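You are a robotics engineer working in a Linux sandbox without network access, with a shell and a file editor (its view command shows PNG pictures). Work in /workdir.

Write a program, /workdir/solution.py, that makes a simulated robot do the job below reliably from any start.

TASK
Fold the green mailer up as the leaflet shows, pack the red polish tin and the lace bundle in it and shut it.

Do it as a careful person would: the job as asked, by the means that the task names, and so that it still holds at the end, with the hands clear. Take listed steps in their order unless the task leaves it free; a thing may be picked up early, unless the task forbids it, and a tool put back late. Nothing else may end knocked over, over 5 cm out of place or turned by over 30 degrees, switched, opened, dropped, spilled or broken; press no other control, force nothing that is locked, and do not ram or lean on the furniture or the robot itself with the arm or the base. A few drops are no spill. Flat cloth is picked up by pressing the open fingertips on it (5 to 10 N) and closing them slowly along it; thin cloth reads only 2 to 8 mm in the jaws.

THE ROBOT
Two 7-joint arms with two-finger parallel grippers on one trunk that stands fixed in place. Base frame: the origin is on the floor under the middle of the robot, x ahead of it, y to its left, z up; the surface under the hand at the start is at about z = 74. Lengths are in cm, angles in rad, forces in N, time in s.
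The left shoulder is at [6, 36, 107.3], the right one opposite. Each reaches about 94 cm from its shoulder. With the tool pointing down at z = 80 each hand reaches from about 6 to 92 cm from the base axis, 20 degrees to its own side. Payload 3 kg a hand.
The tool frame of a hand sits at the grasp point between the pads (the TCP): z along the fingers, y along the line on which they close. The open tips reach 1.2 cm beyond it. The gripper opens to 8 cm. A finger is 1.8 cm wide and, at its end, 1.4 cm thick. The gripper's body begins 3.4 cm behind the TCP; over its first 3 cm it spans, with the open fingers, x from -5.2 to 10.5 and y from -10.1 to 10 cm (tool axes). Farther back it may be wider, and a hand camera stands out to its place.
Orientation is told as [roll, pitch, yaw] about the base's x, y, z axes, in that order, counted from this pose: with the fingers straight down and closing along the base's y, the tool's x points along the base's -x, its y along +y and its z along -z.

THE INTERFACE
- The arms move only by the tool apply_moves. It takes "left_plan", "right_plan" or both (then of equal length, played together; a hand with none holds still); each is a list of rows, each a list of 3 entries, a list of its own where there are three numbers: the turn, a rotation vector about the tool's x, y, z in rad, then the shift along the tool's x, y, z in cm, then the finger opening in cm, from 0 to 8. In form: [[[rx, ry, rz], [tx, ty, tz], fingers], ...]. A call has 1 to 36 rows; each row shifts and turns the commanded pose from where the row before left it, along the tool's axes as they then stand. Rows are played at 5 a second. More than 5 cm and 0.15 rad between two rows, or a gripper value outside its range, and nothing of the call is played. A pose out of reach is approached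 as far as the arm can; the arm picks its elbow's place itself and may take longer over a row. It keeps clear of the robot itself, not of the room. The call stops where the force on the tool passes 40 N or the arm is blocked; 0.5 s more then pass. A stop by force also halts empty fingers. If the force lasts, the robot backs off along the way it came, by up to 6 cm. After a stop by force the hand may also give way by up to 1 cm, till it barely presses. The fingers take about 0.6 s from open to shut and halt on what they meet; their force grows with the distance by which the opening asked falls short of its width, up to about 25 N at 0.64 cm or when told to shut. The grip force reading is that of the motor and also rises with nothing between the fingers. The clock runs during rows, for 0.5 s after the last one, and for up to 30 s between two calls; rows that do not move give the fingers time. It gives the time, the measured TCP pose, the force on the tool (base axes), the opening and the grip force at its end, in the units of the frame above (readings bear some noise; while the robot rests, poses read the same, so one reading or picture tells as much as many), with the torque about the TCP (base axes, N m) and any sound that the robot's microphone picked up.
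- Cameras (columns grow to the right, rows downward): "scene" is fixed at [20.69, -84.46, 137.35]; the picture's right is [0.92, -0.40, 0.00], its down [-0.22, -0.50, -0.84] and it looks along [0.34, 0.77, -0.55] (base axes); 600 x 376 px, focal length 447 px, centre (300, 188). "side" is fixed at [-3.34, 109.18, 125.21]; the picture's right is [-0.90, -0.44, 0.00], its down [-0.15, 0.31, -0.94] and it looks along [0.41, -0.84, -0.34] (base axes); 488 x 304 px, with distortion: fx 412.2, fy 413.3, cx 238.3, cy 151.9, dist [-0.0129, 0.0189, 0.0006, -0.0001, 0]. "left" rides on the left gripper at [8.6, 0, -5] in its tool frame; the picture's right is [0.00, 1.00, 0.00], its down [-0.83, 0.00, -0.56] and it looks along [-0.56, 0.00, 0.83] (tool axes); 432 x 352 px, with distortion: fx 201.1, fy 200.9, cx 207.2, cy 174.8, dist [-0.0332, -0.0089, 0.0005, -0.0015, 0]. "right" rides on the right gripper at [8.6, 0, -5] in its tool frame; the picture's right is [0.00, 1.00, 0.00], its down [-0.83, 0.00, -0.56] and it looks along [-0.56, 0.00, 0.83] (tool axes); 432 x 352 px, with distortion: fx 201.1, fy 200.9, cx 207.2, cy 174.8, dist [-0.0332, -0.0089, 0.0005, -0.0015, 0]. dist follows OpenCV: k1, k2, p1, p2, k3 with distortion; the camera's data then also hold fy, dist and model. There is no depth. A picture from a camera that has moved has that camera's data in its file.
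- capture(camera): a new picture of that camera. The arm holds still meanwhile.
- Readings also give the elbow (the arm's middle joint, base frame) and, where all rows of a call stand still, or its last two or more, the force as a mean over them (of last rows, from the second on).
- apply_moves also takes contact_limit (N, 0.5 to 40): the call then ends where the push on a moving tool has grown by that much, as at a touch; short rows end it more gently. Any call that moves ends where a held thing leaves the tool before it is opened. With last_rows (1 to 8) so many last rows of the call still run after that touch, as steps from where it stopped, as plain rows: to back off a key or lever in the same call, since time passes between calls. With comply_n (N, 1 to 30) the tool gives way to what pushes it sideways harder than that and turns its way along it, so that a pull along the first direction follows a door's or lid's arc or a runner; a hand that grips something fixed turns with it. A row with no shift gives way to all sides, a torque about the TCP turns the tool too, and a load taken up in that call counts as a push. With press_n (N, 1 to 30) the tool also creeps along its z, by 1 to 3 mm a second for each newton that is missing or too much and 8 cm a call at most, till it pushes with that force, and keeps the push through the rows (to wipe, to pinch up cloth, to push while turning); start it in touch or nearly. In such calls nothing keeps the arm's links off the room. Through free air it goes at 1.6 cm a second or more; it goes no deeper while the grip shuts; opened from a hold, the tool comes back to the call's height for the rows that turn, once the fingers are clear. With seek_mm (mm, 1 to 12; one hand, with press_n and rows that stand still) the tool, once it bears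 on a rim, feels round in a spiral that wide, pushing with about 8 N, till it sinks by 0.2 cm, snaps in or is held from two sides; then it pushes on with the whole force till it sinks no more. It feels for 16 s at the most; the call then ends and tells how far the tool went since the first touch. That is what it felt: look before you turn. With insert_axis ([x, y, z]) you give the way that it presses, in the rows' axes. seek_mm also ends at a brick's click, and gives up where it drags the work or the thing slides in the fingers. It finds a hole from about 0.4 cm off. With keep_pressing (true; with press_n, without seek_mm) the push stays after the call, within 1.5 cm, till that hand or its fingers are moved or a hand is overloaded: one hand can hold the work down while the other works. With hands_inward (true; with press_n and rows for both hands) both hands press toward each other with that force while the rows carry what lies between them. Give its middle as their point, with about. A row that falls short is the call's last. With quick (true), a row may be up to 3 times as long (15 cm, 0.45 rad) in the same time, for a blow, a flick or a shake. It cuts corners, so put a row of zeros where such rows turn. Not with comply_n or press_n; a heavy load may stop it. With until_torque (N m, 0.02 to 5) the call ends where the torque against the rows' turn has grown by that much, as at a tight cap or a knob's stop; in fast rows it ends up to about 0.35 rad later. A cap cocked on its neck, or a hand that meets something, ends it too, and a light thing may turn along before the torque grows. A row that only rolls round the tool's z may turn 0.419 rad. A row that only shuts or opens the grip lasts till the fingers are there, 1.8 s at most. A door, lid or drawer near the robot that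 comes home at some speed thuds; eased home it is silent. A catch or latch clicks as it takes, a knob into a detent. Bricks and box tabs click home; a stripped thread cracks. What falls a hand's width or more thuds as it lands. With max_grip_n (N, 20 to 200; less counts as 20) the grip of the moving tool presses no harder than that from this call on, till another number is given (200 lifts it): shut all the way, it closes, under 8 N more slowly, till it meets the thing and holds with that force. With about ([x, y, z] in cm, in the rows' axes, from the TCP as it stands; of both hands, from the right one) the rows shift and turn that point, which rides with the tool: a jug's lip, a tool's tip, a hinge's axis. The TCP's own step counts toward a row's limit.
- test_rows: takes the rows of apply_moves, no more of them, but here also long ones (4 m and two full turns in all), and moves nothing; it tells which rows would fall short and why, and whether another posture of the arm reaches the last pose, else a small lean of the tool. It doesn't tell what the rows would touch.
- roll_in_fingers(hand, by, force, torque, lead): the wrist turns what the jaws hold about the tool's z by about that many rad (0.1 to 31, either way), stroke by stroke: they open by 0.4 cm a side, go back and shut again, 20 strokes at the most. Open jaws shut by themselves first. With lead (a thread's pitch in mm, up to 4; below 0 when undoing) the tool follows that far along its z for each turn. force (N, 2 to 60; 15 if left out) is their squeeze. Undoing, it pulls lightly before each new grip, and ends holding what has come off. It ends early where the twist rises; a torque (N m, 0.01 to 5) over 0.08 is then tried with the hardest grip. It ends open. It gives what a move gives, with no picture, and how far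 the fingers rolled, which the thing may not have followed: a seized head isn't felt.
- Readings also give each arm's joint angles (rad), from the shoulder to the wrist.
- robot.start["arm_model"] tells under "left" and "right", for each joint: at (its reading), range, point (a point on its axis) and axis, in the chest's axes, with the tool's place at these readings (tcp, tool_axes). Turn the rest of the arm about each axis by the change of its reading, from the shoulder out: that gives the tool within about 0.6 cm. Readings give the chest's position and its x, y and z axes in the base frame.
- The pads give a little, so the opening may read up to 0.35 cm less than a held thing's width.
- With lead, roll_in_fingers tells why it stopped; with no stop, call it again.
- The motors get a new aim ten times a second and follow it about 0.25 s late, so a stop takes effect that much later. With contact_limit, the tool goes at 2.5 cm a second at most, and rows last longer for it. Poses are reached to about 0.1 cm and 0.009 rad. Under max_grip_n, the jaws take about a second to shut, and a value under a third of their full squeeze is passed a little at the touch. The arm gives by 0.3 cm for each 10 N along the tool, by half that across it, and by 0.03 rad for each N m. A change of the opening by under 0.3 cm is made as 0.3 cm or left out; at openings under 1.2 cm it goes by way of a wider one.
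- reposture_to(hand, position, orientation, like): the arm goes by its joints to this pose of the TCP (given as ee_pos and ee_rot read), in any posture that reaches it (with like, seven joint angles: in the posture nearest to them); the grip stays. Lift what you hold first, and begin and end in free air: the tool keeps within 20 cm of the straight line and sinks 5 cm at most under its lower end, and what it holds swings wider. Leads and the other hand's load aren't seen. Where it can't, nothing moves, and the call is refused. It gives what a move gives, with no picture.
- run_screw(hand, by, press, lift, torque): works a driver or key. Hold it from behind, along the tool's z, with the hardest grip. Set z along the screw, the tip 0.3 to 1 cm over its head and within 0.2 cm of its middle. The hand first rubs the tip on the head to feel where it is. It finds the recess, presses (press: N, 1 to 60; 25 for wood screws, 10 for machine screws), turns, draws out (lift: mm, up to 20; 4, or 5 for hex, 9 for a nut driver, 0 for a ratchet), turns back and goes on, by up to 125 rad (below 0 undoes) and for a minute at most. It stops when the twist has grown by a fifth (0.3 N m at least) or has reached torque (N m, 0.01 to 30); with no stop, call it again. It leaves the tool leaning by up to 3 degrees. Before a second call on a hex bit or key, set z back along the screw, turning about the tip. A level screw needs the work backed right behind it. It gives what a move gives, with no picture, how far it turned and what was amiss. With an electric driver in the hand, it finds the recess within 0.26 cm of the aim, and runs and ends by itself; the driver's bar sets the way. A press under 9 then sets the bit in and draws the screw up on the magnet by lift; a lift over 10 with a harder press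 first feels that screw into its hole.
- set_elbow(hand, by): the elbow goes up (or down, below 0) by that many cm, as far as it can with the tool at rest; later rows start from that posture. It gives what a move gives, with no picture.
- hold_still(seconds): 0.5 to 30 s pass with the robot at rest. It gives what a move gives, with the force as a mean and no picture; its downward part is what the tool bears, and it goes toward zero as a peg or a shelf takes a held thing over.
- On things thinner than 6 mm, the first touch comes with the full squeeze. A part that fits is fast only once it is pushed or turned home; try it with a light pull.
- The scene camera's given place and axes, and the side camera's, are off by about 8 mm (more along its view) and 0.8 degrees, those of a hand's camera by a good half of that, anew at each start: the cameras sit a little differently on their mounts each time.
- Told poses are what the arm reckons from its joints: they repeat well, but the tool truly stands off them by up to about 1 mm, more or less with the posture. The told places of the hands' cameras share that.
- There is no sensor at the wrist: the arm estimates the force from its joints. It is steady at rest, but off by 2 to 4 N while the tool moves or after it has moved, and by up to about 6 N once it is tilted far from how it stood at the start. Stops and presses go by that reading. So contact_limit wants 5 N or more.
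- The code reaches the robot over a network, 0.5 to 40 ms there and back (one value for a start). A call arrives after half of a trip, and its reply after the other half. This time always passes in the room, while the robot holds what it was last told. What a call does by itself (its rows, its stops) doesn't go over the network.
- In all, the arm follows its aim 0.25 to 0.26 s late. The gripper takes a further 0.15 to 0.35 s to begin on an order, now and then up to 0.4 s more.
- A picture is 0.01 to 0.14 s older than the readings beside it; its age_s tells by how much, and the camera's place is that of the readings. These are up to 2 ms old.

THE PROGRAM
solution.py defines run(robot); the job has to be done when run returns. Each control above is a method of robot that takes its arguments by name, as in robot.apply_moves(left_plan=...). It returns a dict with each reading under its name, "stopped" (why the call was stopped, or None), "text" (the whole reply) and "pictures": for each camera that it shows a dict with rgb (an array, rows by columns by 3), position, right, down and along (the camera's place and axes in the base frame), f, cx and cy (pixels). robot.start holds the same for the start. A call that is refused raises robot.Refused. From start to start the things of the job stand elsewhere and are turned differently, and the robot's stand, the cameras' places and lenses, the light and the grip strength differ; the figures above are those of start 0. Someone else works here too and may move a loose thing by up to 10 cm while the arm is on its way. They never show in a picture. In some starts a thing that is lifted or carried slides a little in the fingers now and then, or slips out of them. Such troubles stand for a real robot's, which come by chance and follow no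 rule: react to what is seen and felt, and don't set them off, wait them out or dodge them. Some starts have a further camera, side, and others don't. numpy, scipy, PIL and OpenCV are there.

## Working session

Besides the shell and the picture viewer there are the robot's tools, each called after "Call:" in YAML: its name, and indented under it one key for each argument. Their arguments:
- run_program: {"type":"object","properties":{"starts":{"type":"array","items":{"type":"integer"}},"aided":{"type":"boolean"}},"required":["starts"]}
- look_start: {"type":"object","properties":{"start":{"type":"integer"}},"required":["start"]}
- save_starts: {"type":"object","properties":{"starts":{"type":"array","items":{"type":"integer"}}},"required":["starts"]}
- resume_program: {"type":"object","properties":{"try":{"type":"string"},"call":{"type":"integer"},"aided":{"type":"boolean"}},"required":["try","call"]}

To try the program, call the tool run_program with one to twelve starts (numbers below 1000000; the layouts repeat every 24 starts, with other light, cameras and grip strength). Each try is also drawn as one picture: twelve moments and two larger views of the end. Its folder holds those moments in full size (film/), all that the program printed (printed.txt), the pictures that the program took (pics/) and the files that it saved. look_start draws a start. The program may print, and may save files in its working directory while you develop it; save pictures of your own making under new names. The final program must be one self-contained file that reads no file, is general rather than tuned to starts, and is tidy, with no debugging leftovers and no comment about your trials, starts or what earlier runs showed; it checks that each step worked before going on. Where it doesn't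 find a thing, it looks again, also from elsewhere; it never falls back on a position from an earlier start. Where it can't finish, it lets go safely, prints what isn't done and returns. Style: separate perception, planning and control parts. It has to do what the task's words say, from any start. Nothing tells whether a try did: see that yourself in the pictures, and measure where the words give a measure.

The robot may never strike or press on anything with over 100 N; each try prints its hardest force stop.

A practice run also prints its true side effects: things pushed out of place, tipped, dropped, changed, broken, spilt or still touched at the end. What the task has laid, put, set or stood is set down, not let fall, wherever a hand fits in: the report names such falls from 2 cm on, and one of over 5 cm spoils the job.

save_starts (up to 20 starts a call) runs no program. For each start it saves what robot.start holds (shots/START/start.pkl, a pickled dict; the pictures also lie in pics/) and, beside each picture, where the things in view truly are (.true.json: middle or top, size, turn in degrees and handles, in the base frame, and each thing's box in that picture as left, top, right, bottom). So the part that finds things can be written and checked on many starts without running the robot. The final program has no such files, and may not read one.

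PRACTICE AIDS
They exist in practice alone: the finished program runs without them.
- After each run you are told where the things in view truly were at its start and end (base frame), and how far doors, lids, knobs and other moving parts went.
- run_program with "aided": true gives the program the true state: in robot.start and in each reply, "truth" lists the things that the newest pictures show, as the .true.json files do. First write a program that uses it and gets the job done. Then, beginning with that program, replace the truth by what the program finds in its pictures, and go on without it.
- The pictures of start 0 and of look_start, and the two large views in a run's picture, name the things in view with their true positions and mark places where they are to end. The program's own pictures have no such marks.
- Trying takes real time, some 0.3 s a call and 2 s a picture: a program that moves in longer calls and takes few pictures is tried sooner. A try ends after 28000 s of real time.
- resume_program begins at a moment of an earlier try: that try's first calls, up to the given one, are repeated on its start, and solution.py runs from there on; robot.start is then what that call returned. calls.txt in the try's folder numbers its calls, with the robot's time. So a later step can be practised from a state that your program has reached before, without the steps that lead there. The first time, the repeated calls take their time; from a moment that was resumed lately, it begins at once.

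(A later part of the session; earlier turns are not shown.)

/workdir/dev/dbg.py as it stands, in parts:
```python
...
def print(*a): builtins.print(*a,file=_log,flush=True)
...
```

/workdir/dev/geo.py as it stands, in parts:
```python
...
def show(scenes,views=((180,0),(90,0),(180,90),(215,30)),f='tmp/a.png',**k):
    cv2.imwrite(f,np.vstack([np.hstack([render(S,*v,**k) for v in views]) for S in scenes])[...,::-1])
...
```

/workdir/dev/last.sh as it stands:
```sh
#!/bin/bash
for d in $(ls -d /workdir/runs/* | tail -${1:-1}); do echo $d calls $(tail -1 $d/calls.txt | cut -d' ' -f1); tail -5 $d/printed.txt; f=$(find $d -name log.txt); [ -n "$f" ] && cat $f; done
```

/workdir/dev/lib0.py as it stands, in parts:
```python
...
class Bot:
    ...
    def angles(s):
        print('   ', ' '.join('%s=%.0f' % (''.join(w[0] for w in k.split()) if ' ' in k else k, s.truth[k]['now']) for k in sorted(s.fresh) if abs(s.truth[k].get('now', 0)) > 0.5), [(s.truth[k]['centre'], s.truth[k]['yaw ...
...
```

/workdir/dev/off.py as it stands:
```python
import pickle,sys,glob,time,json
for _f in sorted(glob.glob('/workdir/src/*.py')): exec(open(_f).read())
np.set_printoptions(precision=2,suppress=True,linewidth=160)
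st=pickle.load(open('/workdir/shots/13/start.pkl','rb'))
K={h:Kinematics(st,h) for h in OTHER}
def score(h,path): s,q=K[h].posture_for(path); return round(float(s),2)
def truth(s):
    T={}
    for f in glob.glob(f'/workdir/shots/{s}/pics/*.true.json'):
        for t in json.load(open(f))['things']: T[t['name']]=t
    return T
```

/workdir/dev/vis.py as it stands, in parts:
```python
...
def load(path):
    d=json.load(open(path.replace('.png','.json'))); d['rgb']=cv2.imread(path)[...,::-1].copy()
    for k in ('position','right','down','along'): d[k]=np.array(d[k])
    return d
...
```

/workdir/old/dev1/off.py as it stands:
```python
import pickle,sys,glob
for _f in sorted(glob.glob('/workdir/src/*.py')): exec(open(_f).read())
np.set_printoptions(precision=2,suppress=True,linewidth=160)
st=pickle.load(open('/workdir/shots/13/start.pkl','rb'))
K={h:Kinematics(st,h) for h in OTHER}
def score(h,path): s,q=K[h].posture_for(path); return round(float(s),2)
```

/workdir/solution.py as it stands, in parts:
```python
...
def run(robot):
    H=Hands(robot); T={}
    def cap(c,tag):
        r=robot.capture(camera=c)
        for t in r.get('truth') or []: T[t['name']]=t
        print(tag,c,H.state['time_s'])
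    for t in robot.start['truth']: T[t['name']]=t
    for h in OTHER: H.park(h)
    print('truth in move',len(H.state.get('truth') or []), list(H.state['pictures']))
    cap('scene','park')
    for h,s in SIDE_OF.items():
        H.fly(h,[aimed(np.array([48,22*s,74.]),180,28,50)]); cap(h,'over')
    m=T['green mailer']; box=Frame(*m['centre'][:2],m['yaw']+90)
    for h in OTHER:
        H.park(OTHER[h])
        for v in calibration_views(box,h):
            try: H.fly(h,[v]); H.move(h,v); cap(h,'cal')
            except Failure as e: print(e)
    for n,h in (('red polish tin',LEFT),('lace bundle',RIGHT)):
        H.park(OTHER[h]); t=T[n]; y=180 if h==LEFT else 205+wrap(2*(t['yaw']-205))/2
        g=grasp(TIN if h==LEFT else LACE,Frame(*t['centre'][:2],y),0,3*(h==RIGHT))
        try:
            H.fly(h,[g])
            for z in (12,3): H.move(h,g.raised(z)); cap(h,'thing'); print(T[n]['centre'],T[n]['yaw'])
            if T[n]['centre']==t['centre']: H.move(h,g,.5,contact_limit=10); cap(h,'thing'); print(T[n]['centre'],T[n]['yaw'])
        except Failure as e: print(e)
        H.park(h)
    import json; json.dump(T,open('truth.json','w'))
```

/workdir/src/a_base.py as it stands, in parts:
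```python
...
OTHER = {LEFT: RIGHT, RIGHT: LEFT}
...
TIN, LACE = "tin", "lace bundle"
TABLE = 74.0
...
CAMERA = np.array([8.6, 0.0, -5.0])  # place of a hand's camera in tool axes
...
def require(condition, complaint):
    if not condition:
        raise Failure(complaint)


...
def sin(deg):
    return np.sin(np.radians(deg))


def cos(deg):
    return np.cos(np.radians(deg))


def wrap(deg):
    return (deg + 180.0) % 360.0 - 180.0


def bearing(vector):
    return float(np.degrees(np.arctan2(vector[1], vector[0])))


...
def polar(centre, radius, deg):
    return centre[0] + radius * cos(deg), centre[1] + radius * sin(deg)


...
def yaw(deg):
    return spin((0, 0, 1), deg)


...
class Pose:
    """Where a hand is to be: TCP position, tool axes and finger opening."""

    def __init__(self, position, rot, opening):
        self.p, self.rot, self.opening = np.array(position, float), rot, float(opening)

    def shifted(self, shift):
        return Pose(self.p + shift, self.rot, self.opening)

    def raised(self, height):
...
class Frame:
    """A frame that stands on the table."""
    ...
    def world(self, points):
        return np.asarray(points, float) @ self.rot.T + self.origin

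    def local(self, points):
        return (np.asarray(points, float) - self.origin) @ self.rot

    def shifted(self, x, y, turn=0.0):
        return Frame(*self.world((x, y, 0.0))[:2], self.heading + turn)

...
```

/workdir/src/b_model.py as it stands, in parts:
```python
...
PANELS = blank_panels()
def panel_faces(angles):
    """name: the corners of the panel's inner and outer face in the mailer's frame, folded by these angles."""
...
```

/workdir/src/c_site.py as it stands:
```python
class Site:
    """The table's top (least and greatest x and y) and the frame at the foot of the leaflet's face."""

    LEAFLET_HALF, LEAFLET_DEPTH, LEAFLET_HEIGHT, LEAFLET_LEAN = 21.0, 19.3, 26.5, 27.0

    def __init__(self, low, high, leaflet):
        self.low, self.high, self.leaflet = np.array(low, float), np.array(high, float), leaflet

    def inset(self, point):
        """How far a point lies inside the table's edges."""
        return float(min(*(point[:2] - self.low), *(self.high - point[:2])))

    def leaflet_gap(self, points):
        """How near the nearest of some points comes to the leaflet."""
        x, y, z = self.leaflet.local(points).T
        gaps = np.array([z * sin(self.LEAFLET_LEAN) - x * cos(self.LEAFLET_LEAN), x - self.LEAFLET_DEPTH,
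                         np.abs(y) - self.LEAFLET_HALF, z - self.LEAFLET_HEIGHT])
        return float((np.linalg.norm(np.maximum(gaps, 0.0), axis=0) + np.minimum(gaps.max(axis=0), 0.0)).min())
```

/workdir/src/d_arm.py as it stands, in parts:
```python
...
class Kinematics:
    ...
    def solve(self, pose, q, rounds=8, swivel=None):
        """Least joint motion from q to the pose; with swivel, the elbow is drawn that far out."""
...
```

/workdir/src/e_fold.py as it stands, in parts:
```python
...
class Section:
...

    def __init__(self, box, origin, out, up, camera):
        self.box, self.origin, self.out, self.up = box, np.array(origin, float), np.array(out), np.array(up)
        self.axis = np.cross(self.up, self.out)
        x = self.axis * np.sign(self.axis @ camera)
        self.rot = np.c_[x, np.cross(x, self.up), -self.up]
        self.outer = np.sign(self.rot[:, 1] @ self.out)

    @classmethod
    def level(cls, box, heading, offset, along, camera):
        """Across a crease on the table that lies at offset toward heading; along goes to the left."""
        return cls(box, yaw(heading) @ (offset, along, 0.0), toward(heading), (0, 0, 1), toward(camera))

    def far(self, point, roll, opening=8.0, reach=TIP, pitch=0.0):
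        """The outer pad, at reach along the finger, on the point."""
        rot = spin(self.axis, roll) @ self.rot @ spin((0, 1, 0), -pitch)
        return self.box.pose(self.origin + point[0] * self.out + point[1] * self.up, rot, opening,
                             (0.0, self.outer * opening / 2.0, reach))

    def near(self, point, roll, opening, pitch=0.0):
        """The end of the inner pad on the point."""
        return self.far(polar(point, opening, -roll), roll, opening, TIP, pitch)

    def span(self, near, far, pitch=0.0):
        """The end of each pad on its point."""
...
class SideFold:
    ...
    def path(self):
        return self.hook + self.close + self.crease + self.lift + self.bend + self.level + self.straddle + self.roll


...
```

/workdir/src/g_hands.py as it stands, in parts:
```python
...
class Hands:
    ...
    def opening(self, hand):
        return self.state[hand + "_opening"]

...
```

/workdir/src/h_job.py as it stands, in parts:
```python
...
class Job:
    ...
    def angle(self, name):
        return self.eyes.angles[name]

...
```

```bash
cd /workdir; cat > tmp/l.py <<'E'
exec(open('/workdir/dev/off.py').read())
for s in range(24):
    T=truth(s); l=T.get('leaflet'); m=T['green mailer']
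    print(s, l and (l['centre'][:2],l['yaw']), 'box',m['centre'][:2],wrap(m['yaw']+90),'tin',T['red polish tin']['centre'][:2],'lace',T['lace bundle']['centre'][:2],T['lace bundle']['yaw'], [k for k in T if 'mailer' not in k and k not in('leaflet','lace bundle','red polish tin')])
E
python3 tmp/l.py; for s in 4 7 9 11 16; do python3 -c "
import json; T=json.load(open('runs/078_start$s/truth.json')); print($s,T['leaflet']['centre'],T['leaflet']['yaw'])"; done
```

```text
0 None box [45.2, 10.8] 18.0 tin [51.6, 37.5] lace [63.2, -5.1] -134.0 []
1 None box [36.1, 15.2] -11.0 tin [46.0, 44.6] lace [31.0, -27.7] -114.0 []
2 ([72.3, -36.6], -109.0) box [37.9, -9.0] 20.0 tin [40.4, 20.0] lace [43.0, -40.1] -10.0 []
3 ([76.3, -37.6], -89.0) box [48.9, 0.7] -15.0 tin [37.0, 31.4] lace [39.7, -38.5] 166.0 []
4 ([93.4, -29.8], -100.0) box [58.8, 7.1] 21.0 tin [69.5, 38.4] lace [57.2, -29.5] -106.0 []
5 None box [41.1, -2.9] -26.0 tin [60.8, 14.4] lace [43.9, -31.8] 168.0 []
6 None box [60.2, 6.4] -17.0 tin [39.2, 31.8] lace [63.4, -25.1] -164.0 []
7 ([72.3, -48.1], -106.0) box [51.4, -6.1] -16.0 tin [32.7, 30.9] lace [31.3, -23.5] -19.0 []
8 ([72.3, -35.2], -88.0) box [36.2, 13.1] 1.0 tin [54.9, 34.0] lace [46.4, -27.3] -149.0 []
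9 None box [56.8, -2.3] -71.0 tin [35.7, 28.0] lace [46.5, -35.4] -51.0 []
10 ([69.8, -42.1], -92.0) box [41.2, -2.3] 7.0 tin [48.1, 31.0] lace [47.3, -33.5] 84.0 []
11 ([86.5, -22.2], -96.0) box [62.7, 10.0] -95.0 tin [46.9, 38.6] lace [63.5, -34.2] 172.0 []
12 None box [40.9, -5.8] -33.0 tin [49.5, 28.5] lace [40.7, -33.5] 159.0 []
13 ([84.8, -32.5], -77.0) box [51.3, 9.3] 7.0 tin [58.0, 37.8] lace [46.5, -24.9] -71.0 []
14 None box [51.5, 13.9] -18.0 tin [43.6, 38.0] lace [58.6, -27.9] -2.0 []
15 ([87.8, -40.8], -94.0) box [60.6, -3.2] 42.0 tin [54.9, 27.0] lace [55.6, -26.7] -2.0 []
16 ([65.7, -38.3], -72.0) box [44.8, 4.0] -15.0 tin [38.6, 31.1] lace [30.0, -27.7] -136.0 []
17 ([80.7, -39.3], -86.0) box [58.5, 4.9] 66.0 tin [36.1, 23.4] lace [62.3, -19.7] -25.0 []
18 None box [43.8, -13.4] -8.0 tin [66.3, 5.8] lace [37.0, -40.6] 150.0 []
19 ([79.2, -45.0], -108.0) box [45.0, -11.1] 121.0 tin [44.2, 27.6] lace [53.5, -33.6] -28.0 []
20 None box [52.4, -9.2] 119.0 tin [65.8, 25.8] lace [55.7, -30.8] 176.0 []
21 ([74.1, -35.2], -81.0) box [55.3, 9.7] 153.0 tin [62.4, 41.3] lace [36.3, -34.9] 18.0 []
22 None box [54.4, 1.3] 7.0 tin [65.2, 25.1] lace [53.3, -37.0] -75.0 []
23 None box [45.3, 2.1] 115.0 tin [38.9, 41.0] lace [40.7, -28.3] -73.0 []
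4 [93.4, -29.8, 87.3] -100.0
7 [72.3, -48.1, 87.3] -106.0
9 [83.0, -41.0, 87.3] -90.0
11 [86.5, -22.2, 87.3] -96.0
16 [65.7, -38.3, 87.3] -72.0
```

```bash
cd /workdir; cat > tmp/col.py <<'E'
import glob,cv2,numpy as np
np.set_printoptions(precision=2,suppress=True)
W=[];G=[]
for f in sorted(glob.glob('shots/*/pics/*left.png')+glob.glob('shots/*/pics/*right.png')):
    im=cv2.imread(f)[...,::-1].astype(float)+4
    u=np.log(im[...,0]/im[...,1]); v=np.log(im[...,1]/im[...,2]); l=im[...,1]
    w=(u>.05)&(u<.45)&(v>.15)&(v<.8); g=u<-.15
    W.append([np.median(u[w]),np.median(v[w]),np.median(l[w]),u[w].std(),v[w].std(),w.mean()])
    if g.sum()>500: G.append([np.median(u[g]),np.median(v[g]),np.median(l[g])])
W=np.array(W);G=np.array(G)
print(np.percentile(W,[0,10,50,90,100],axis=0)); print(np.percentile(G,[0,10,50,90,100],axis=0))
E
python3 tmp/col.py
cat > tmp/m.py <<'E'
import glob,cv2,numpy as np
rows=[]
for s in (4,7,9,11,16):
    fs=sorted(glob.glob(f'runs/078_start{s}/pics/0*_left.png')+glob.glob(f'runs/078_start{s}/pics/0*_right.png'))[2:]
    fs=fs[:2]+fs[-6:][1::2] if len(fs)>8 else fs
    rows.append(np.hstack([cv2.resize(cv2.imread(f),(288,235)) for f in fs]))
cv2.imwrite('tmp/a.png',np.vstack(rows))
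E
python3 tmp/m.py
```

```text
[[  0.16   0.37  60.     0.01   0.02   0.21]
 [  0.19   0.38  87.     0.02   0.03   0.34]
 [  0.23   0.42  97.5    0.03   0.04   0.49]
 [  0.26   0.46 110.6    0.05   0.07   0.57]
 [  0.27   0.47 127.     0.07   0.12   0.63]]
[[ -0.46   0.3   49.  ]
 [ -0.42   0.32  71.7 ]
 [ -0.39   0.36  83.  ]
 [ -0.36   0.4   93.8 ]
 [ -0.33   0.42 108.  ]]
```

View /workdir/tmp/a.png

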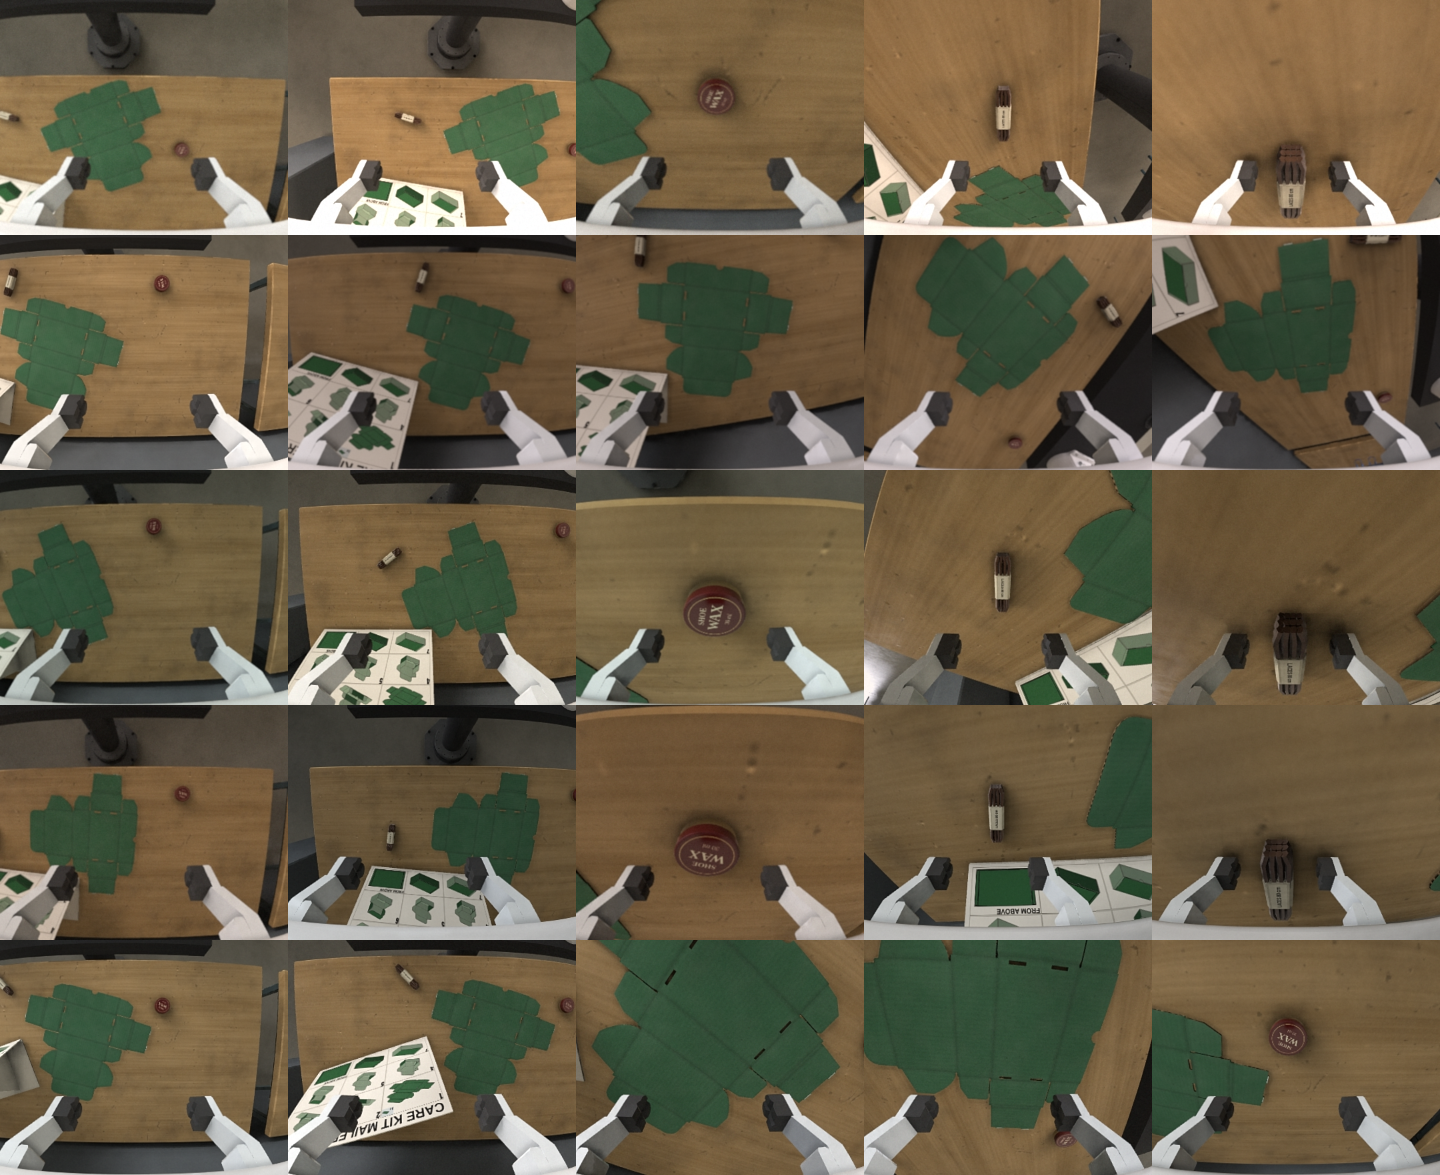

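```bash
cd /workdir; cat > tmp/m.py <<'E'
import glob,cv2,numpy as np
rows=[]
for s,p,box in ((0,'075_right',(140,140,290,320)),(4,-1,(140,170,290,350)),(9,-2,(140,100,290,280)),(11,1,(110,130,210,250)),(9,-5,(140,110,290,290))):
    fs=sorted(glob.glob(f'runs/078_start{s}/pics/0*_left.png')+glob.glob(f'runs/078_start{s}/pics/0*_right.png'))[2:]
    f=fs[p] if isinstance(p,int) else f'runs/078_start{s}/pics/{p}.png'
    bgr=cv2.imread(f); im=cv2.GaussianBlur(bgr[...,::-1].astype(float),(0,0),.7)+4
    u=np.log(im[...,0]/im[...,1]); v=np.log(im[...,1]/im[...,2]); l=np.log(im[...,1]); w=(u>.05)&(u<.45)&(v>.25)&(v<.7)
    u-=np.median(u[w]); v-=np.median(v[w]); l-=np.median(l[w])
    cm=lambda a,r: cv2.applyColorMap(np.clip(128+128*a/r,0,255).astype(np.uint8),cv2.COLORMAP_JET)
    x0,y0,x1,y1=box
    rows.append(np.vstack([cv2.resize(a[y0:y1,x0:x1],(250,300),interpolation=0) for a in (bgr,cm(u,.5),cm(v,.5),cm(l,1.2))]))
cv2.imwrite('tmp/a.png',np.hstack(rows))
E
python3 tmp/m.py
```

```text
(no output)
```

View /workdir/tmp/a.png

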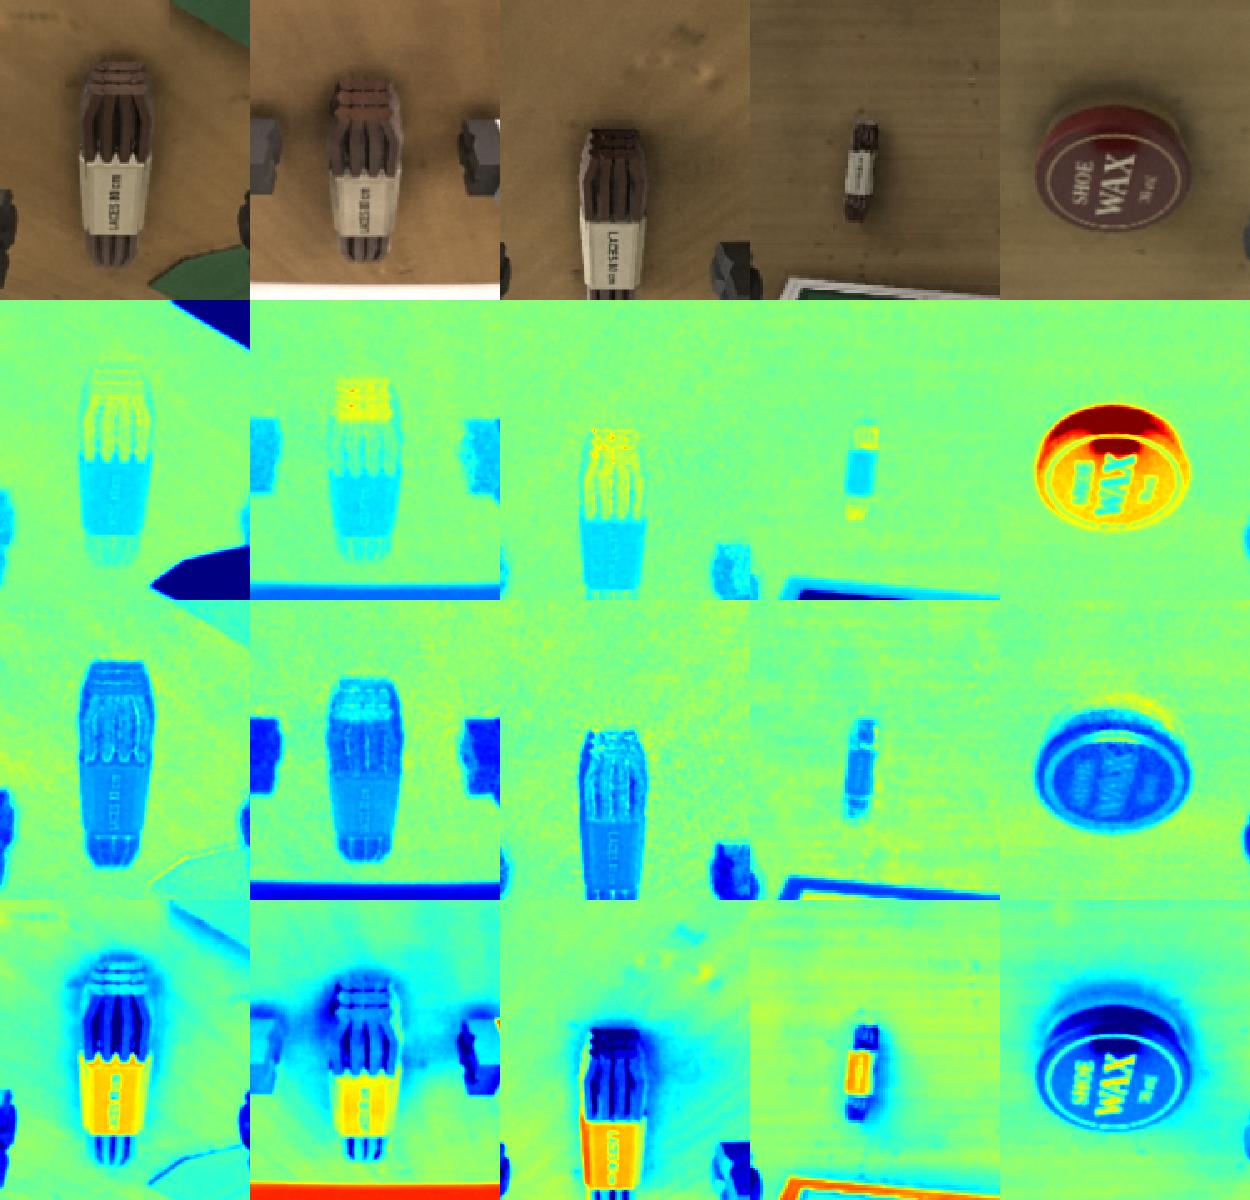

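```bash
cd /workdir; git init -q 2>/dev/null; cat > .gitignore <<'E'
runs
shots
tmp
pics
start0
__pycache__
E
git add -A >/dev/null 2>&1; git -c user.name=a -c user.email=a@b commit -qm "before eyes" 2>&1 | tail -1
cat > src/c_zeyes.py <<'E'

# ================================================================================= perception

def grown(mask, pixels):
    """A mask dilated by some pixels, or eroded if that is below 0."""
    kernel = np.ones((2 * abs(pixels) + 1,) * 2, np.uint8)
    return (cv2.dilate if pixels > 0 else cv2.erode)(mask.astype(np.uint8), kernel) > 0


def blobs(mask, least):
    """The connected parts of a mask that have at least so many pixels, largest first."""
    _, labels, stats, _ = cv2.connectedComponentsWithStats(mask.astype(np.uint8), connectivity=4)
    sizes = stats[:, cv2.CC_STAT_AREA]
    return [labels == i for i in np.argsort(-sizes) if i and sizes[i] >= least]


class Camera:
    """What is learnt about a hand's camera: how it sits on its mount, and how it renders the table's wood."""

    def __init__(self):
        self.mount, self.wood = np.zeros(6), None


class Picture:
    """A picture without distortion, its colours measured against the wood."""

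    def __init__(self, data, camera, opening):
        self.camera, self.told = camera, (np.c_[data["right"], data["down"], data["along"]], data["position"])
        self.lens = np.array([[data["f"], 0, data["cx"]], [0, data.get("fy", data["f"]), data["cy"]], [0, 0, 1]])
        rgb = cv2.undistort(data["rgb"].astype(np.float32), self.lens, np.array(data.get("dist", np.zeros(5))))
        red, green, blue = np.moveaxis(np.log(cv2.GaussianBlur(rgb, (0, 0), 0.6) + 4.0), 2, 0)
        tones = np.stack([red - green, green - blue, green], axis=-1)
        if camera.wood is None:
            camera.wood = np.median(tones[(abs(red - green - 0.25) < 0.2) & (abs(green - blue - 0.45) < 0.2)], axis=0)
        self.redness, self.yellowness, self.light = np.moveaxis(tones - camera.wood, 2, 0)
        self.free = ~self.fingers(opening) & grown(rgb.sum(axis=2) > 0, -2)
        self.wood = (abs(self.redness) < 0.12) & (abs(self.yellowness) < 0.13) & (self.light > -1.0) & self.free
        self.green = (self.redness < -0.36) & (self.yellowness > -0.24) & self.free

    def fingers(self, opening):
        """The part of the picture that the hand's own fingers and body may hide."""
        axes = np.c_[(0.0, 1.0, 0.0), (-0.827, 0.0, -0.562), (-0.562, 0.0, 0.827)]
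        inner, mask = opening / 2.0 - 0.25, np.zeros(self.light.shape, np.uint8)
        finger = [(x, y, z) for x in (-1.3, 1.3) for y, z in ((inner, 1.5), (inner + 2.4, 1.5), (inner, -1.0),
                                                              (inner + 4.6, -1.5), (inner + 0.5, -3.4), (10.0, -3.4))]
        body = [(x, y, -3.2) for x in (-2.6, 2.6) for y in (-10.0, 10.0)]
        for part in (np.array(finger), np.array(finger) * (1, -1, 1), np.array(body)):
            seen = (part - CAMERA) @ axes @ self.lens.T
            cv2.fillConvexPoly(mask, cv2.convexHull((seen[:, :2] / seen[:, 2:]).astype(np.int32)), 1)
        return mask > 0

    def place(self):
        """The camera's axes and position."""
        (axes, position), mount = self.told, self.camera.mount
        return axes @ Rotation.from_rotvec(mount[:3]).as_matrix(), position + axes @ mount[3:]

    def rays(self, pixels):
        rays = np.c_[pixels, np.ones(len(pixels))] @ np.linalg.inv(self.lens).T
        return rays / np.linalg.norm(rays, axis=1)[:, None]

    def on_table(self, mask, height=0.0):
        """The points at a height over the table that the pixels of a mask show."""
        axes, position = self.place()
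        rays = self.rays(np.argwhere(mask)[:, ::-1]) @ axes.T
        rays = rays[rays[:, 2] < -0.2]
        return position + rays * (TABLE + height - position[2]) / rays[:, 2:]

    def pixels(self, points):
        axes, position = self.place()
        seen = (points - position) @ axes @ self.lens.T
        return np.clip(seen[..., :2] / np.maximum(seen[..., 2:], 0.1), -9e3, 9e3).astype(np.float32)

    def covered(self, points):
        """The mask of the convex hull of some points."""
        hull = cv2.convexHull(self.pixels(points).astype(np.int32))
        return cv2.fillConvexPoly(np.zeros(self.light.shape, np.uint8), hull, 1) > 0

    def from_above(self, mask, points):
        """A mask, read at points of the table."""
        return cv2.remap(mask.astype(np.uint8), self.pixels(points), None, cv2.INTER_NEAREST) > 0


class Sight:
    """What a picture shows of a thing: rays to its outline, to pixels on it and to pixels beside it.

    The outline runs where level passes zero between the masks on and beside.
    """

    def __init__(self, picture, level, on, beside, spacing):
        self.picture, outline = picture, []
        between = grown(grown(on, -1), 3) & grown(grown(beside, -1), 4)
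        for step in ((0, 1), (1, 0)):
            ahead = np.roll(level, (-step[0], -step[1]), (0, 1))
            crossing = between & (level * ahead < 0)
            share = level[crossing] / (level - ahead)[crossing]
            outline.append((np.argwhere(crossing) + share[:, None] * step)[:, ::-1])
        outline = np.vstack(outline)
        parts = [outline[::len(outline) // 500 + 1]] + [
            spacing * np.argwhere(grown(mask, -1)[::spacing, ::spacing])[:, ::-1] for mask in (on, beside)]
        self.rays, self.counts = picture.rays(np.vstack(parts)), [len(part) for part in parts]
        self.least = np.repeat([-np.inf, 0.0, -np.inf], self.counts)
        self.most = np.repeat([np.inf, np.inf, 0.0], self.counts)

    def misfit(self, plates):
        """By how many cm each ray misses what it should meet.

        A plate is a pair of convex faces, of which the one toward the camera is seen.
        """
        axes, position = self.picture.place()
        plates = (plates - position) @ axes
        upper = np.sum((plates[:, 0, 0] - plates[:, 1, 0]) * plates[:, 0, 0], axis=1) < 0.0
        corners = np.where(upper[:, None, None], plates[:, 0], plates[:, 1])
        ahead = np.roll(corners, 1, axis=1)
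        planes = np.cross(corners, ahead)
        planes *= (np.linalg.norm(corners + ahead, axis=2) / 2.0 / np.linalg.norm(planes, axis=2))[..., None]
        planes *= -np.sign(np.einsum("pci,pi->p", planes, corners.mean(axis=1)))[:, None, None]
        outside = (planes @ self.rays.T).max(axis=1).min(axis=0)
        return np.clip(outside, self.least, self.most)


def with_corners(polygon, count=8):
    """The same polygon with so many corners, the added ones along its first edge."""
    polygon = np.asarray(polygon, float)
    return np.vstack([np.linspace(polygon[0], polygon[1], count - len(polygon) + 2), polygon[2:]])


def mailer_plates(box, angles):
    return box.world([[with_corners(face) for face in faces] for faces in panel_faces(angles).values()])


def stacked(outline, layers):
    """Plates for a thing that is made of level layers (height, scale in x, scale in y) of one outline."""
    return np.array([[[(x * long, y * wide, z) for x, y in outline]] * 2 for z, long, wide in layers])


SHAPES = {
    TIN: stacked([polar((0, 0), 2.72, deg) for deg in range(0, 360, 20)], [(z, 1, 1) for z in (0.9, 1.4, 1.95)]),
    LACE: stacked([(5.1, 0.75), (3.0, 1.2), (-3.0, 1.2), (-5.1, 0.75), (-5.1, -0.75), (-3.0, -1.2), (3.0, -1.2),
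                   (5.1, -0.75)], [(0.2, 0.96, 0.8), (0.6, 1, 1), (1.1, 1, 1), (1.6, 0.9, 0.75)])}


def cost(misfit, scale):
    return float(np.mean(np.log1p((misfit / scale) ** 2)))


def settle(misfit, prior, spread, scales, start=None):
    """The values near a prior that make a misfit small. Rays that miss by more than a scale count less and less."""
    values, spread = np.array(prior if start is None else start, float), np.array(spread, float)
    for scale in scales:
        now = misfit(values)
        slopes = np.array([misfit(values + 0.01 * step) - now for step in np.diag(spread)]) / 0.01
        weighted = slopes / (8.0 * (scale ** 2 + now ** 2))     # neighbouring rays err alike
        values -= spread * np.linalg.solve(weighted @ slopes.T + np.eye(len(values)),
                                           weighted @ now + (values - prior) / spread)
    return values


class Eyes:
    """Keeps track of the table, the mailer with all its angles and the loose things, by the hands' cameras."""

    COARSE, FINE = (2.0, 2.0, 1.0, 1.0, 0.5), (0.4, 0.3, 0.2, 0.15, 0.1, 0.1, 0.08)

    def __init__(self, robot):
        self.robot, self.cameras = robot, {hand: Camera() for hand in OTHER}
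        self.site, self.box, self.things = None, None, {}
        self.angles, self.moved = {name: 0.0 for name in PANELS if name != "base"}, set()

    def shoot(self, hand):
        reply = self.robot.capture(camera=hand)
        return Picture(reply["pictures"][hand], self.cameras[hand], reply[hand + "_opening"])

    # ------------------------------------------------------------------------------------- the site

    def find_site(self, pictures):
        leaflet = self.find_leaflet(pictures)
        xs, ys = np.arange(0.0, 130.0, 0.5), np.arange(-90.0, 90.0, 0.5)
        grid = np.stack(np.broadcast_arrays(xs[:, None], ys, TABLE), axis=-1)
        top = np.any([p.from_above(grown(p.wood | p.green, 1), grid) for p in pictures], axis=0)
        hidden = [~p.free | p.covered(Site.leaflet_corners(leaflet)) for p in pictures]
        off = np.any([p.from_above(~mask, grid) for p, mask in zip(pictures, hidden)], axis=0) & ~top

        def edges(along, top, off, middle):
            beyond = along[off > 2 * top + 8]
            return beyond[beyond < middle].max(initial=along[0]), beyond[beyond > middle].min(initial=along[-1])

        ahead = abs(ys) < 30.0
        near, far = edges(xs, top[:, ahead].sum(1), off[:, ahead].sum(1), np.median(xs[np.nonzero(top)[0]]))
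        ahead = abs(xs - near - 20.0) < 16.0
        right, left = edges(ys, top[ahead].sum(0), off[ahead].sum(0), 0.0)
        self.site = Site((near, right), (far, left), leaflet)

    def find_leaflet(self, pictures):
        """Its face is the largest bright patch that stands on the wood."""
        sights, centres = [], []
        for picture in pictures:
            bright = (picture.light > 0.25) & (picture.yellowness < -0.17) & picture.free
            face = grown(grown(bright, 3), -3)
            for blob in blobs(face, 2500)[:1]:
                near = grown(blob, 40)
                sights.append(Sight(picture, -0.15 - picture.yellowness, blob & bright, picture.wood & near, 7))
                centres.append(picture.on_table(blob, 8.0))
        require(sights, "the leaflet is not in sight")
        x, y, _ = np.median(np.vstack(centres), axis=0)
        face = np.array([[Site.leaflet_corners(Frame(0, 0, 0))[:4] - (0, 0, TABLE)] * 2])
        starts = itertools.product(x + np.arange(-16, 9, 4), y + np.arange(-16, 17, 4), range(-30, 31, 10))
        return self.best_place(lambda place: place.world(face), sights, starts)[1]

    def best_place(self, plates, sights, starts):
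        """The misfit and the place of a rigid shape that suit some sights best."""
        def misfit(values):
            shape = plates(Frame(*values))
            return np.concatenate([sight.misfit(shape) for sight in sights])

        starts = sorted(starts, key=lambda values: cost(misfit(values), 2.0))[:3]
        fits = [settle(misfit, values, (8, 8, 30), self.COARSE + self.FINE[:3]) for values in starts]
        best = min(fits, key=lambda values: cost(misfit(values), 0.3))
        return misfit(best), Frame(*best[:2], wrap(best[2]))

    # ----------------------------------------------------------------------------------- the mailer

    def mailer_sight(self, picture):
        elsewhere = grown(picture.covered(Site.leaflet_corners(self.site.leaflet)), 3)
        return Sight(picture, -0.26 - picture.redness, picture.green & ~elsewhere, picture.wood, 9)

    def find_mailer(self, pictures):
        sights = [self.mailer_sight(picture) for picture in pictures]
        green = np.vstack([p.on_table(p.green & ~p.covered(Site.leaflet_corners(self.site.leaflet)), 2.0)
                           for p in pictures])
        require(len(green) > 500, "the mailer is not in sight")
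        shape = mailer_plates(Frame(0, 0, 0), self.angles) - (0, 0, TABLE)
        middle, centre = np.median(green, axis=0), shape.mean(axis=(0, 1, 2))
        starts = [(*(middle + (x, y, 0) - yaw(heading) @ centre)[:2], heading)
                  for x in (-6, 0, 6) for y in (-6, 0, 6) for heading in range(-180, 180, 15)]
        self.box = self.best_place(lambda place: place.world(shape), sights, starts)[1]

    def calibrate(self, pictures):
        """Learns how the cameras sit from views of the flat blank. Tells whether they all agree."""
        sights, cameras = [self.mailer_sight(picture) for picture in pictures], list(self.cameras.values())

        def misfits(values):
            self.box, cameras[0].mount, cameras[1].mount = Frame(*values[:3]), values[3:9], values[9:]
            plates = mailer_plates(self.box, self.angles)
            return [sight.misfit(plates) for sight in sights]

        prior = np.r_[self.box.origin[:2], self.box.heading, np.zeros(12)]
        spread = np.r_[3.0, 3.0, 5.0, np.tile([0.01, 0.01, 0.01, 0.5, 0.5, 0.8], 2)]
        values = settle(lambda values: np.concatenate(misfits(values)), prior, spread, self.COARSE[2:] + self.FINE)
        return all(np.mean(abs(misfit) > 0.4) < 0.1 for misfit in misfits(values))

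    def expect(self, angles):
        """Notes what some creases have been folded to."""
        self.angles.update(angles)
        self.moved.update(angles)

    def track(self, pictures, doubtful=()):
        """Measures the mailer's place and angles. Doubtful creases may stand at any angle."""
        sights, names = [self.mailer_sight(picture) for picture in pictures], list(self.angles)

        def misfit(values):
            plates = mailer_plates(Frame(*values[:3]), dict(zip(names, values[3:])))
            return np.concatenate([sight.misfit(plates) for sight in sights])

        def fitted():
            prior = np.array([*self.box.origin[:2], self.box.heading, *self.angles.values()])
            spread = np.array([3.0, 3.0, 8.0] + [6.0 if name in {*self.moved, *doubtful} else 1.5 for name in names])
            values = settle(misfit, prior, spread, self.COARSE[1:] + self.FINE[:2])
            for index in 2 * [3 + names.index(name) for name in doubtful]:
                trials = [np.r_[values[:index], deg, values[index + 1:]] for deg in range(-30, 131, 8)]
                best = min(trials, key=lambda trial: cost(misfit(trial), 0.3))
                if cost(misfit(best), 0.3) < cost(misfit(values), 0.3) - 0.01:
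                    prior[index] = best[index]
                    values = settle(misfit, prior, spread, self.FINE[:3], best)
            values = settle(misfit, prior, spread, self.FINE, values)
            return float(np.mean(abs(misfit(values)) > 0.5)), values

        wrong, values = fitted()
        if wrong > 0.06:
            self.find_mailer(pictures)
            wrong, values = min((wrong, values), fitted(), key=lambda fit: fit[0])
        self.box, self.angles, self.moved = Frame(*values[:3]), dict(zip(names, values[3:])), set()
        self.wrong = wrong
        require(wrong < 0.15, "the mailer does not look as it should")

    # ----------------------------------------------------------------------------- the loose things

    def find(self, name, picture, floor=0.0):
        """Where a loose thing lies, if the picture shows it; floor is the height of what it lies on."""
        level = np.minimum(-0.13 - picture.yellowness, picture.redness + 0.36)
        shape, found = SHAPES[name] + (0.0, 0.0, floor), []
        for blob in blobs(grown(grown((level > 0) & picture.free, -1), 1), 30):
            points, red = picture.on_table(blob, floor + 1.2), np.mean(picture.redness[blob] > 0.15)
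            if len(points) < 30 or not 2.5 < np.ptp(points, axis=0).max() < 14.0 or (red > 0.4) != (name == TIN):
                continue
            middle = points.mean(axis=0)
            heading = bearing(np.linalg.svd(points - middle, full_matrices=False)[2][0])
            size = int(np.sqrt(blob.sum()))
            sight = Sight(picture, level, blob, (picture.wood | picture.green) & grown(blob, size), size // 12 + 1)
            misfit, place = self.best_place(lambda place: place.world(shape), [sight], [(*middle[:2], heading)])
            outline = abs(misfit[:sight.counts[0]])
            if len(outline) > 15 and np.mean(outline < 0.4) > 0.75 and np.mean(abs(misfit) > 0.5) < 0.06 \
                    and self.site.inset(place.origin) > 0.0:
                found.append((np.mean(outline), place))
        if found:
            self.things[name] = min(found, key=lambda fit: fit[0])[1]
        return self.things[name] if found else None

E
python3 - <<'E'
s=open('/workdir/src/c_site.py').read()
s=s.replace('''    def inset(self, point):''','''    @classmethod
    def leaflet_corners(cls, leaflet):
        """The corners of the leaflet's face, then those of its stand."""
        half, high = cls.LEAFLET_HALF, cls.LEAFLET_HEIGHT
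        back = high * sin(cls.LEAFLET_LEAN) / cos(cls.LEAFLET_LEAN)
        return leaflet.world([(0, -half, 0), (0, half, 0), (back, half, high), (back, -half, high),
                              (cls.LEAFLET_DEPTH, -half, 0), (cls.LEAFLET_DEPTH, half, 0)])

    def inset(self, point):''')
open('/workdir/src/c_site.py','w').write(s)
E
cat >> dev/off.py <<'E'
def loadpic(path,cam,opening=8.0):
    d=json.load(open(path.replace('.png','.json'))); d['rgb']=cv2.imread(path)[...,::-1].copy()
    for k in ('position','right','down','along'): d[k]=np.array(d[k])
    p=Picture(d,cam,opening); p.bgr=cv2.undistort(cv2.imread(path),p.lens,np.array(d.get('dist',np.zeros(5)))); p.name=path.split('/')[-1][:-4]; return p
def draw(p,plates=None,sight=None,k=2,tint=True):
    im=(255*(p.bgr/255.)**.7).astype(np.uint8)
    if tint: im[~p.free]=im[~p.free]//2+(60,0,0)
    im=cv2.resize(im,None,fx=k,fy=k,interpolation=cv2.INTER_CUBIC)
    if plates is not None:
        ax,pos=p.place()
        for pl in plates:
            f=pl[0] if (pl[0,0]-pl[1,0])@(pl[0,0]-pos)<0 else pl[1]
            if ((f-pos)@ax)[:,2].min()>.5: cv2.polylines(im,[np.round(((p.pixels(f)+.5)*k-.5)*8).astype(np.int32)],True,(0,255,255),1,cv2.LINE_AA,3)
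    if sight is not None:
        px=sight.rays@p.lens.T; px=px[:,:2]/px[:,2:]; m=sight.misfit(plates)
        for i,(q,e) in enumerate(zip(px,m)):
            if abs(e)>.3 or i<sight.counts[0]: cv2.circle(im,tuple(np.round((q+.5)*k-.5).astype(int).tolist()),1,(0,0,255) if abs(e)>.3 else (255,255,255),-1)
    cv2.putText(im,p.name,(3,14),0,.5,(0,255,255)); return im
def sheet(ims,n=3,out='/workdir/tmp/a.png'):
    ims=list(ims); ims+=[ims[0]*0]*(-len(ims)%n); cv2.imwrite(out,np.vstack([np.hstack(ims[i:i+n]) for i in range(0,len(ims),n)]))
E
cat > tmp/p1.py <<'E'
exec(open('/workdir/dev/off.py').read())
def one(s,show=False):
    d=f'/workdir/runs/078_start{s}'; T=json.load(open(d+'/truth.json')); E=Eyes(None)
    fs=sorted(glob.glob(d+'/pics/0*_left.png')+glob.glob(d+'/pics/0*_right.png'))[2:]
    tags=[l.split()[0] for l in open(d+'/printed.txt') if l.split()[0] in('over','cal','thing')]
    P=[loadpic(f,E.cameras['left' if 'left' in f else 'right']) for f in fs]
    t=time.time(); E.find_site(P[:2]); l=T['leaflet']; L=Frame(*l['centre'][:2],l['yaw']+90).shifted(-9.65,0)
    out=f"{s} site {E.site.low} {E.site.high} leaf err {L.local(E.site.leaflet.origin)[:2]} {E.site.leaflet.heading-L.heading:.1f} {time.time()-t:.1f}s"
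    t=time.time(); E.find_mailer(P[:2]); m=T['green mailer']; M=Frame(*m['centre'][:2],m['yaw']+90)
    out+=f"\n  rough {M.local(E.box.origin)[:2]} {wrap(E.box.heading-M.heading):.1f} {time.time()-t:.1f}s"
    t=time.time(); C=[p for p,g in zip(P,tags) if g!='thing']; ok=E.calibrate(C)
    out+=f" cal {ok} {len(C)} {M.local(E.box.origin)[:2]} {wrap(E.box.heading-M.heading):.1f} {time.time()-t:.1f}s L{E.cameras['left'].mount*[57,57,57,1,1,1]} R{E.cameras['right'].mount*[57,57,57,1,1,1]}"
    for n,k in ((TIN,'red polish tin'),(LACE,'lace bundle')):
        F=Frame(*T[k]['centre'][:2],T[k]['yaw']); out+='\n  '+n[:3]
        for p in P:
            f=E.find(n,p); out+=' -' if not f else ' (%.1f,%.1f%s)'%(*F.local(f.origin)[:2],',%.0f'%(wrap(2*(f.heading-F.heading))/2) if n==LACE else '')
    if show:
        pl=mailer_plates(E.box,E.angles); sheet([draw(p,pl,E.mailer_sight(p),k=1.7) for p in (P[1],P[3],P[5],P[8])],2)
    return out
if __name__=='__main__':
    from multiprocessing import Pool
    with Pool(2) as Q:
        for o in Q.starmap(one,[(s,s==0) for s in (0,4,7,9,11,16)]): print(o)
E
export OMP_NUM_THREADS=1; python3 tmp/p1.py
```

```text
bash: line 269: git: command not found
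0 site [ 25.5 -65.5] [98. 74.] leaf err [-0.14  0.48] -0.2 0.1s
  rough [-0.02  0.12] 0.0 0.2s cal True 12 [-0.05  0.03] 0.3 0.7s L[ 0.1   0.77 -0.16  0.23 -0.27  0.1 ] R[-0.37  0.21 -0.21 -0.65 -0.21  1.3 ]
  tin (0.0,-0.1) - (0.0,0.0) (0.3,0.1) - - (0.1,0.0) (-0.1,0.0) (0.1,-0.1) (0.3,0.2) (0.3,0.0) (0.3,0.0) (-0.1,-0.2) (-0.0,-0.4) (0.1,-0.3) - - -
  lac (-50.3,-17.9,-34) (0.7,0.0,3) (0.1,0.1,0) (-20.9,-7.7,-54) (-0.1,0.1,-1) (-1.2,3.6,73) (-12.5,21.2,87) (0.2,0.1,-1) (0.0,-0.1,-1) - - (1.5,-0.1,-0) - - - (0.2,-0.0,-1) (0.5,0.0,-0) (-1.1,5.6,-27)
4 site [ 41. -59.] [129.5  89.5] leaf err [-0.55  0.09] -0.2 0.1s
  rough [4.77 6.25] -97.4 0.1s cal False 10 [5.07 5.93] -99.9 0.6s L[-0.56 -0.21 -0.   -0.32 -0.35  0.77] R[ 0.13 -0.05  0.12 -0.17 -0.19  0.27]
  tin (6.8,-4.8) - (6.4,-4.6) - - - (6.8,-4.5) - - - (6.7,-5.0) - - - -
  lac (-0.3,-1.1,-7) - (-0.5,-0.2,-1) (-25.0,22.9,3) (-0.3,-0.4,-2) (-12.2,24.3,9) - (-72.3,-10.9,28) - (-74.5,25.5,-26) - - (-41.7,21.5,-9) (0.9,-14.7,16) (-0.1,5.6,-37)
7 site [ 20.5 -90. ] [93.  64.5] leaf err [-0.8   0.06] 0.3 0.1s
  rough [-0.6  -0.38] -0.0 0.2s cal True 12 [-0.03 -0.05] -0.5 0.7s L[-0.    0.6   0.24 -0.15 -0.03  0.02] R[-0.38  0.24  0.34 -0.27  0.29  0.17]
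  tin (-0.2,0.0) (0.0,-0.6) (-0.1,-0.5) - - - - - - - - -
  lac (-0.2,0.0,-0) - - (43.5,9.8,3) (37.7,-34.5,-84) (-0.1,0.5,-12) (-0.0,0.3,-0) (-0.1,-0.1,0) (40.4,9.7,4) (53.1,33.5,-71) - (0.3,0.1,-2)
9 site [ 26.5 -70. ] [98. 70.] leaf err [0.1  0.06] 0.3 0.1s
  rough [-0.05  0.16] 0.5 0.2s cal True 12 [-0.01 -0.07] 0.2 0.7s L[ 0.09 -0.24  0.77  0.07  0.13  0.01] R[ 0.07 -0.28 -0.04  0.24 -0.    0.29]
  tin (-0.0,0.1) (0.4,-0.7) (0.1,-0.2) - - - - - - - - - (-0.1,-0.1) (-0.1,-0.1) - - - -
  lac - (1.3,-0.1,0) (-0.5,0.0,-2) - (-0.9,-0.2,-7) (13.6,40.1,54) - (-24.0,85.2,-50) - (8.3,32.8,51) - - - - - (-12.9,-15.3,-38) (0.1,-0.1,-0) (-4.5,4.2,3)
11 site [ 36. -66.] [129.5  75. ] leaf err [-0.78 -2.22] 0.4 0.1s
  rough [ 1.05 -0.41] 0.3 0.2s cal True 11 [ 0.12 -0.06] 0.0 0.7s L[-0.24 -0.03  0.06  0.58 -0.07  0.33] R[-0.27  0.24  0.05  0.8   0.38 -0.33]
  tin (0.3,0.2) - (0.1,-0.1) - - - - - (-0.1,-0.1) - - (0.0,0.1) (-0.0,0.2) - - - -
  lac (-12.5,-8.2,-84) (0.5,0.3,-0) (0.1,0.2,6) - (-0.4,0.7,-3) (29.2,-15.6,-82) (0.3,1.0,-5) (-1.5,-56.6,45) - (-11.5,-31.7,-90) - - - - (-16.6,29.3,-3) (0.4,0.3,-1) (0.4,0.3,-1)
16 site [ 20.5 -72. ] [93.  69.5] leaf err [-0.14  0.88] -5.1 0.1s
  rough [-0.42 -0.87] 0.7 0.2s cal True 12 [0.04 0.14] 0.2 0.7s L[ 0.2   0.3  -0.2   0.43  0.21  0.1 ] R[-0.25  0.33  0.14  0.67  0.66  0.84]
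  tin (-0.1,-0.0) (-0.6,-0.5) (-0.1,-0.1) - (-0.1,0.0) - - (-0.2,-0.0) - (-0.3,-0.1) - - (-0.1,0.0)
  lac - - (0.1,-0.1,-1) (-18.1,13.9,63) (0.6,0.3,-1) - - (3.7,-8.0,45) - (-0.0,0.1,0) (-29.3,-42.7,46) - -
```

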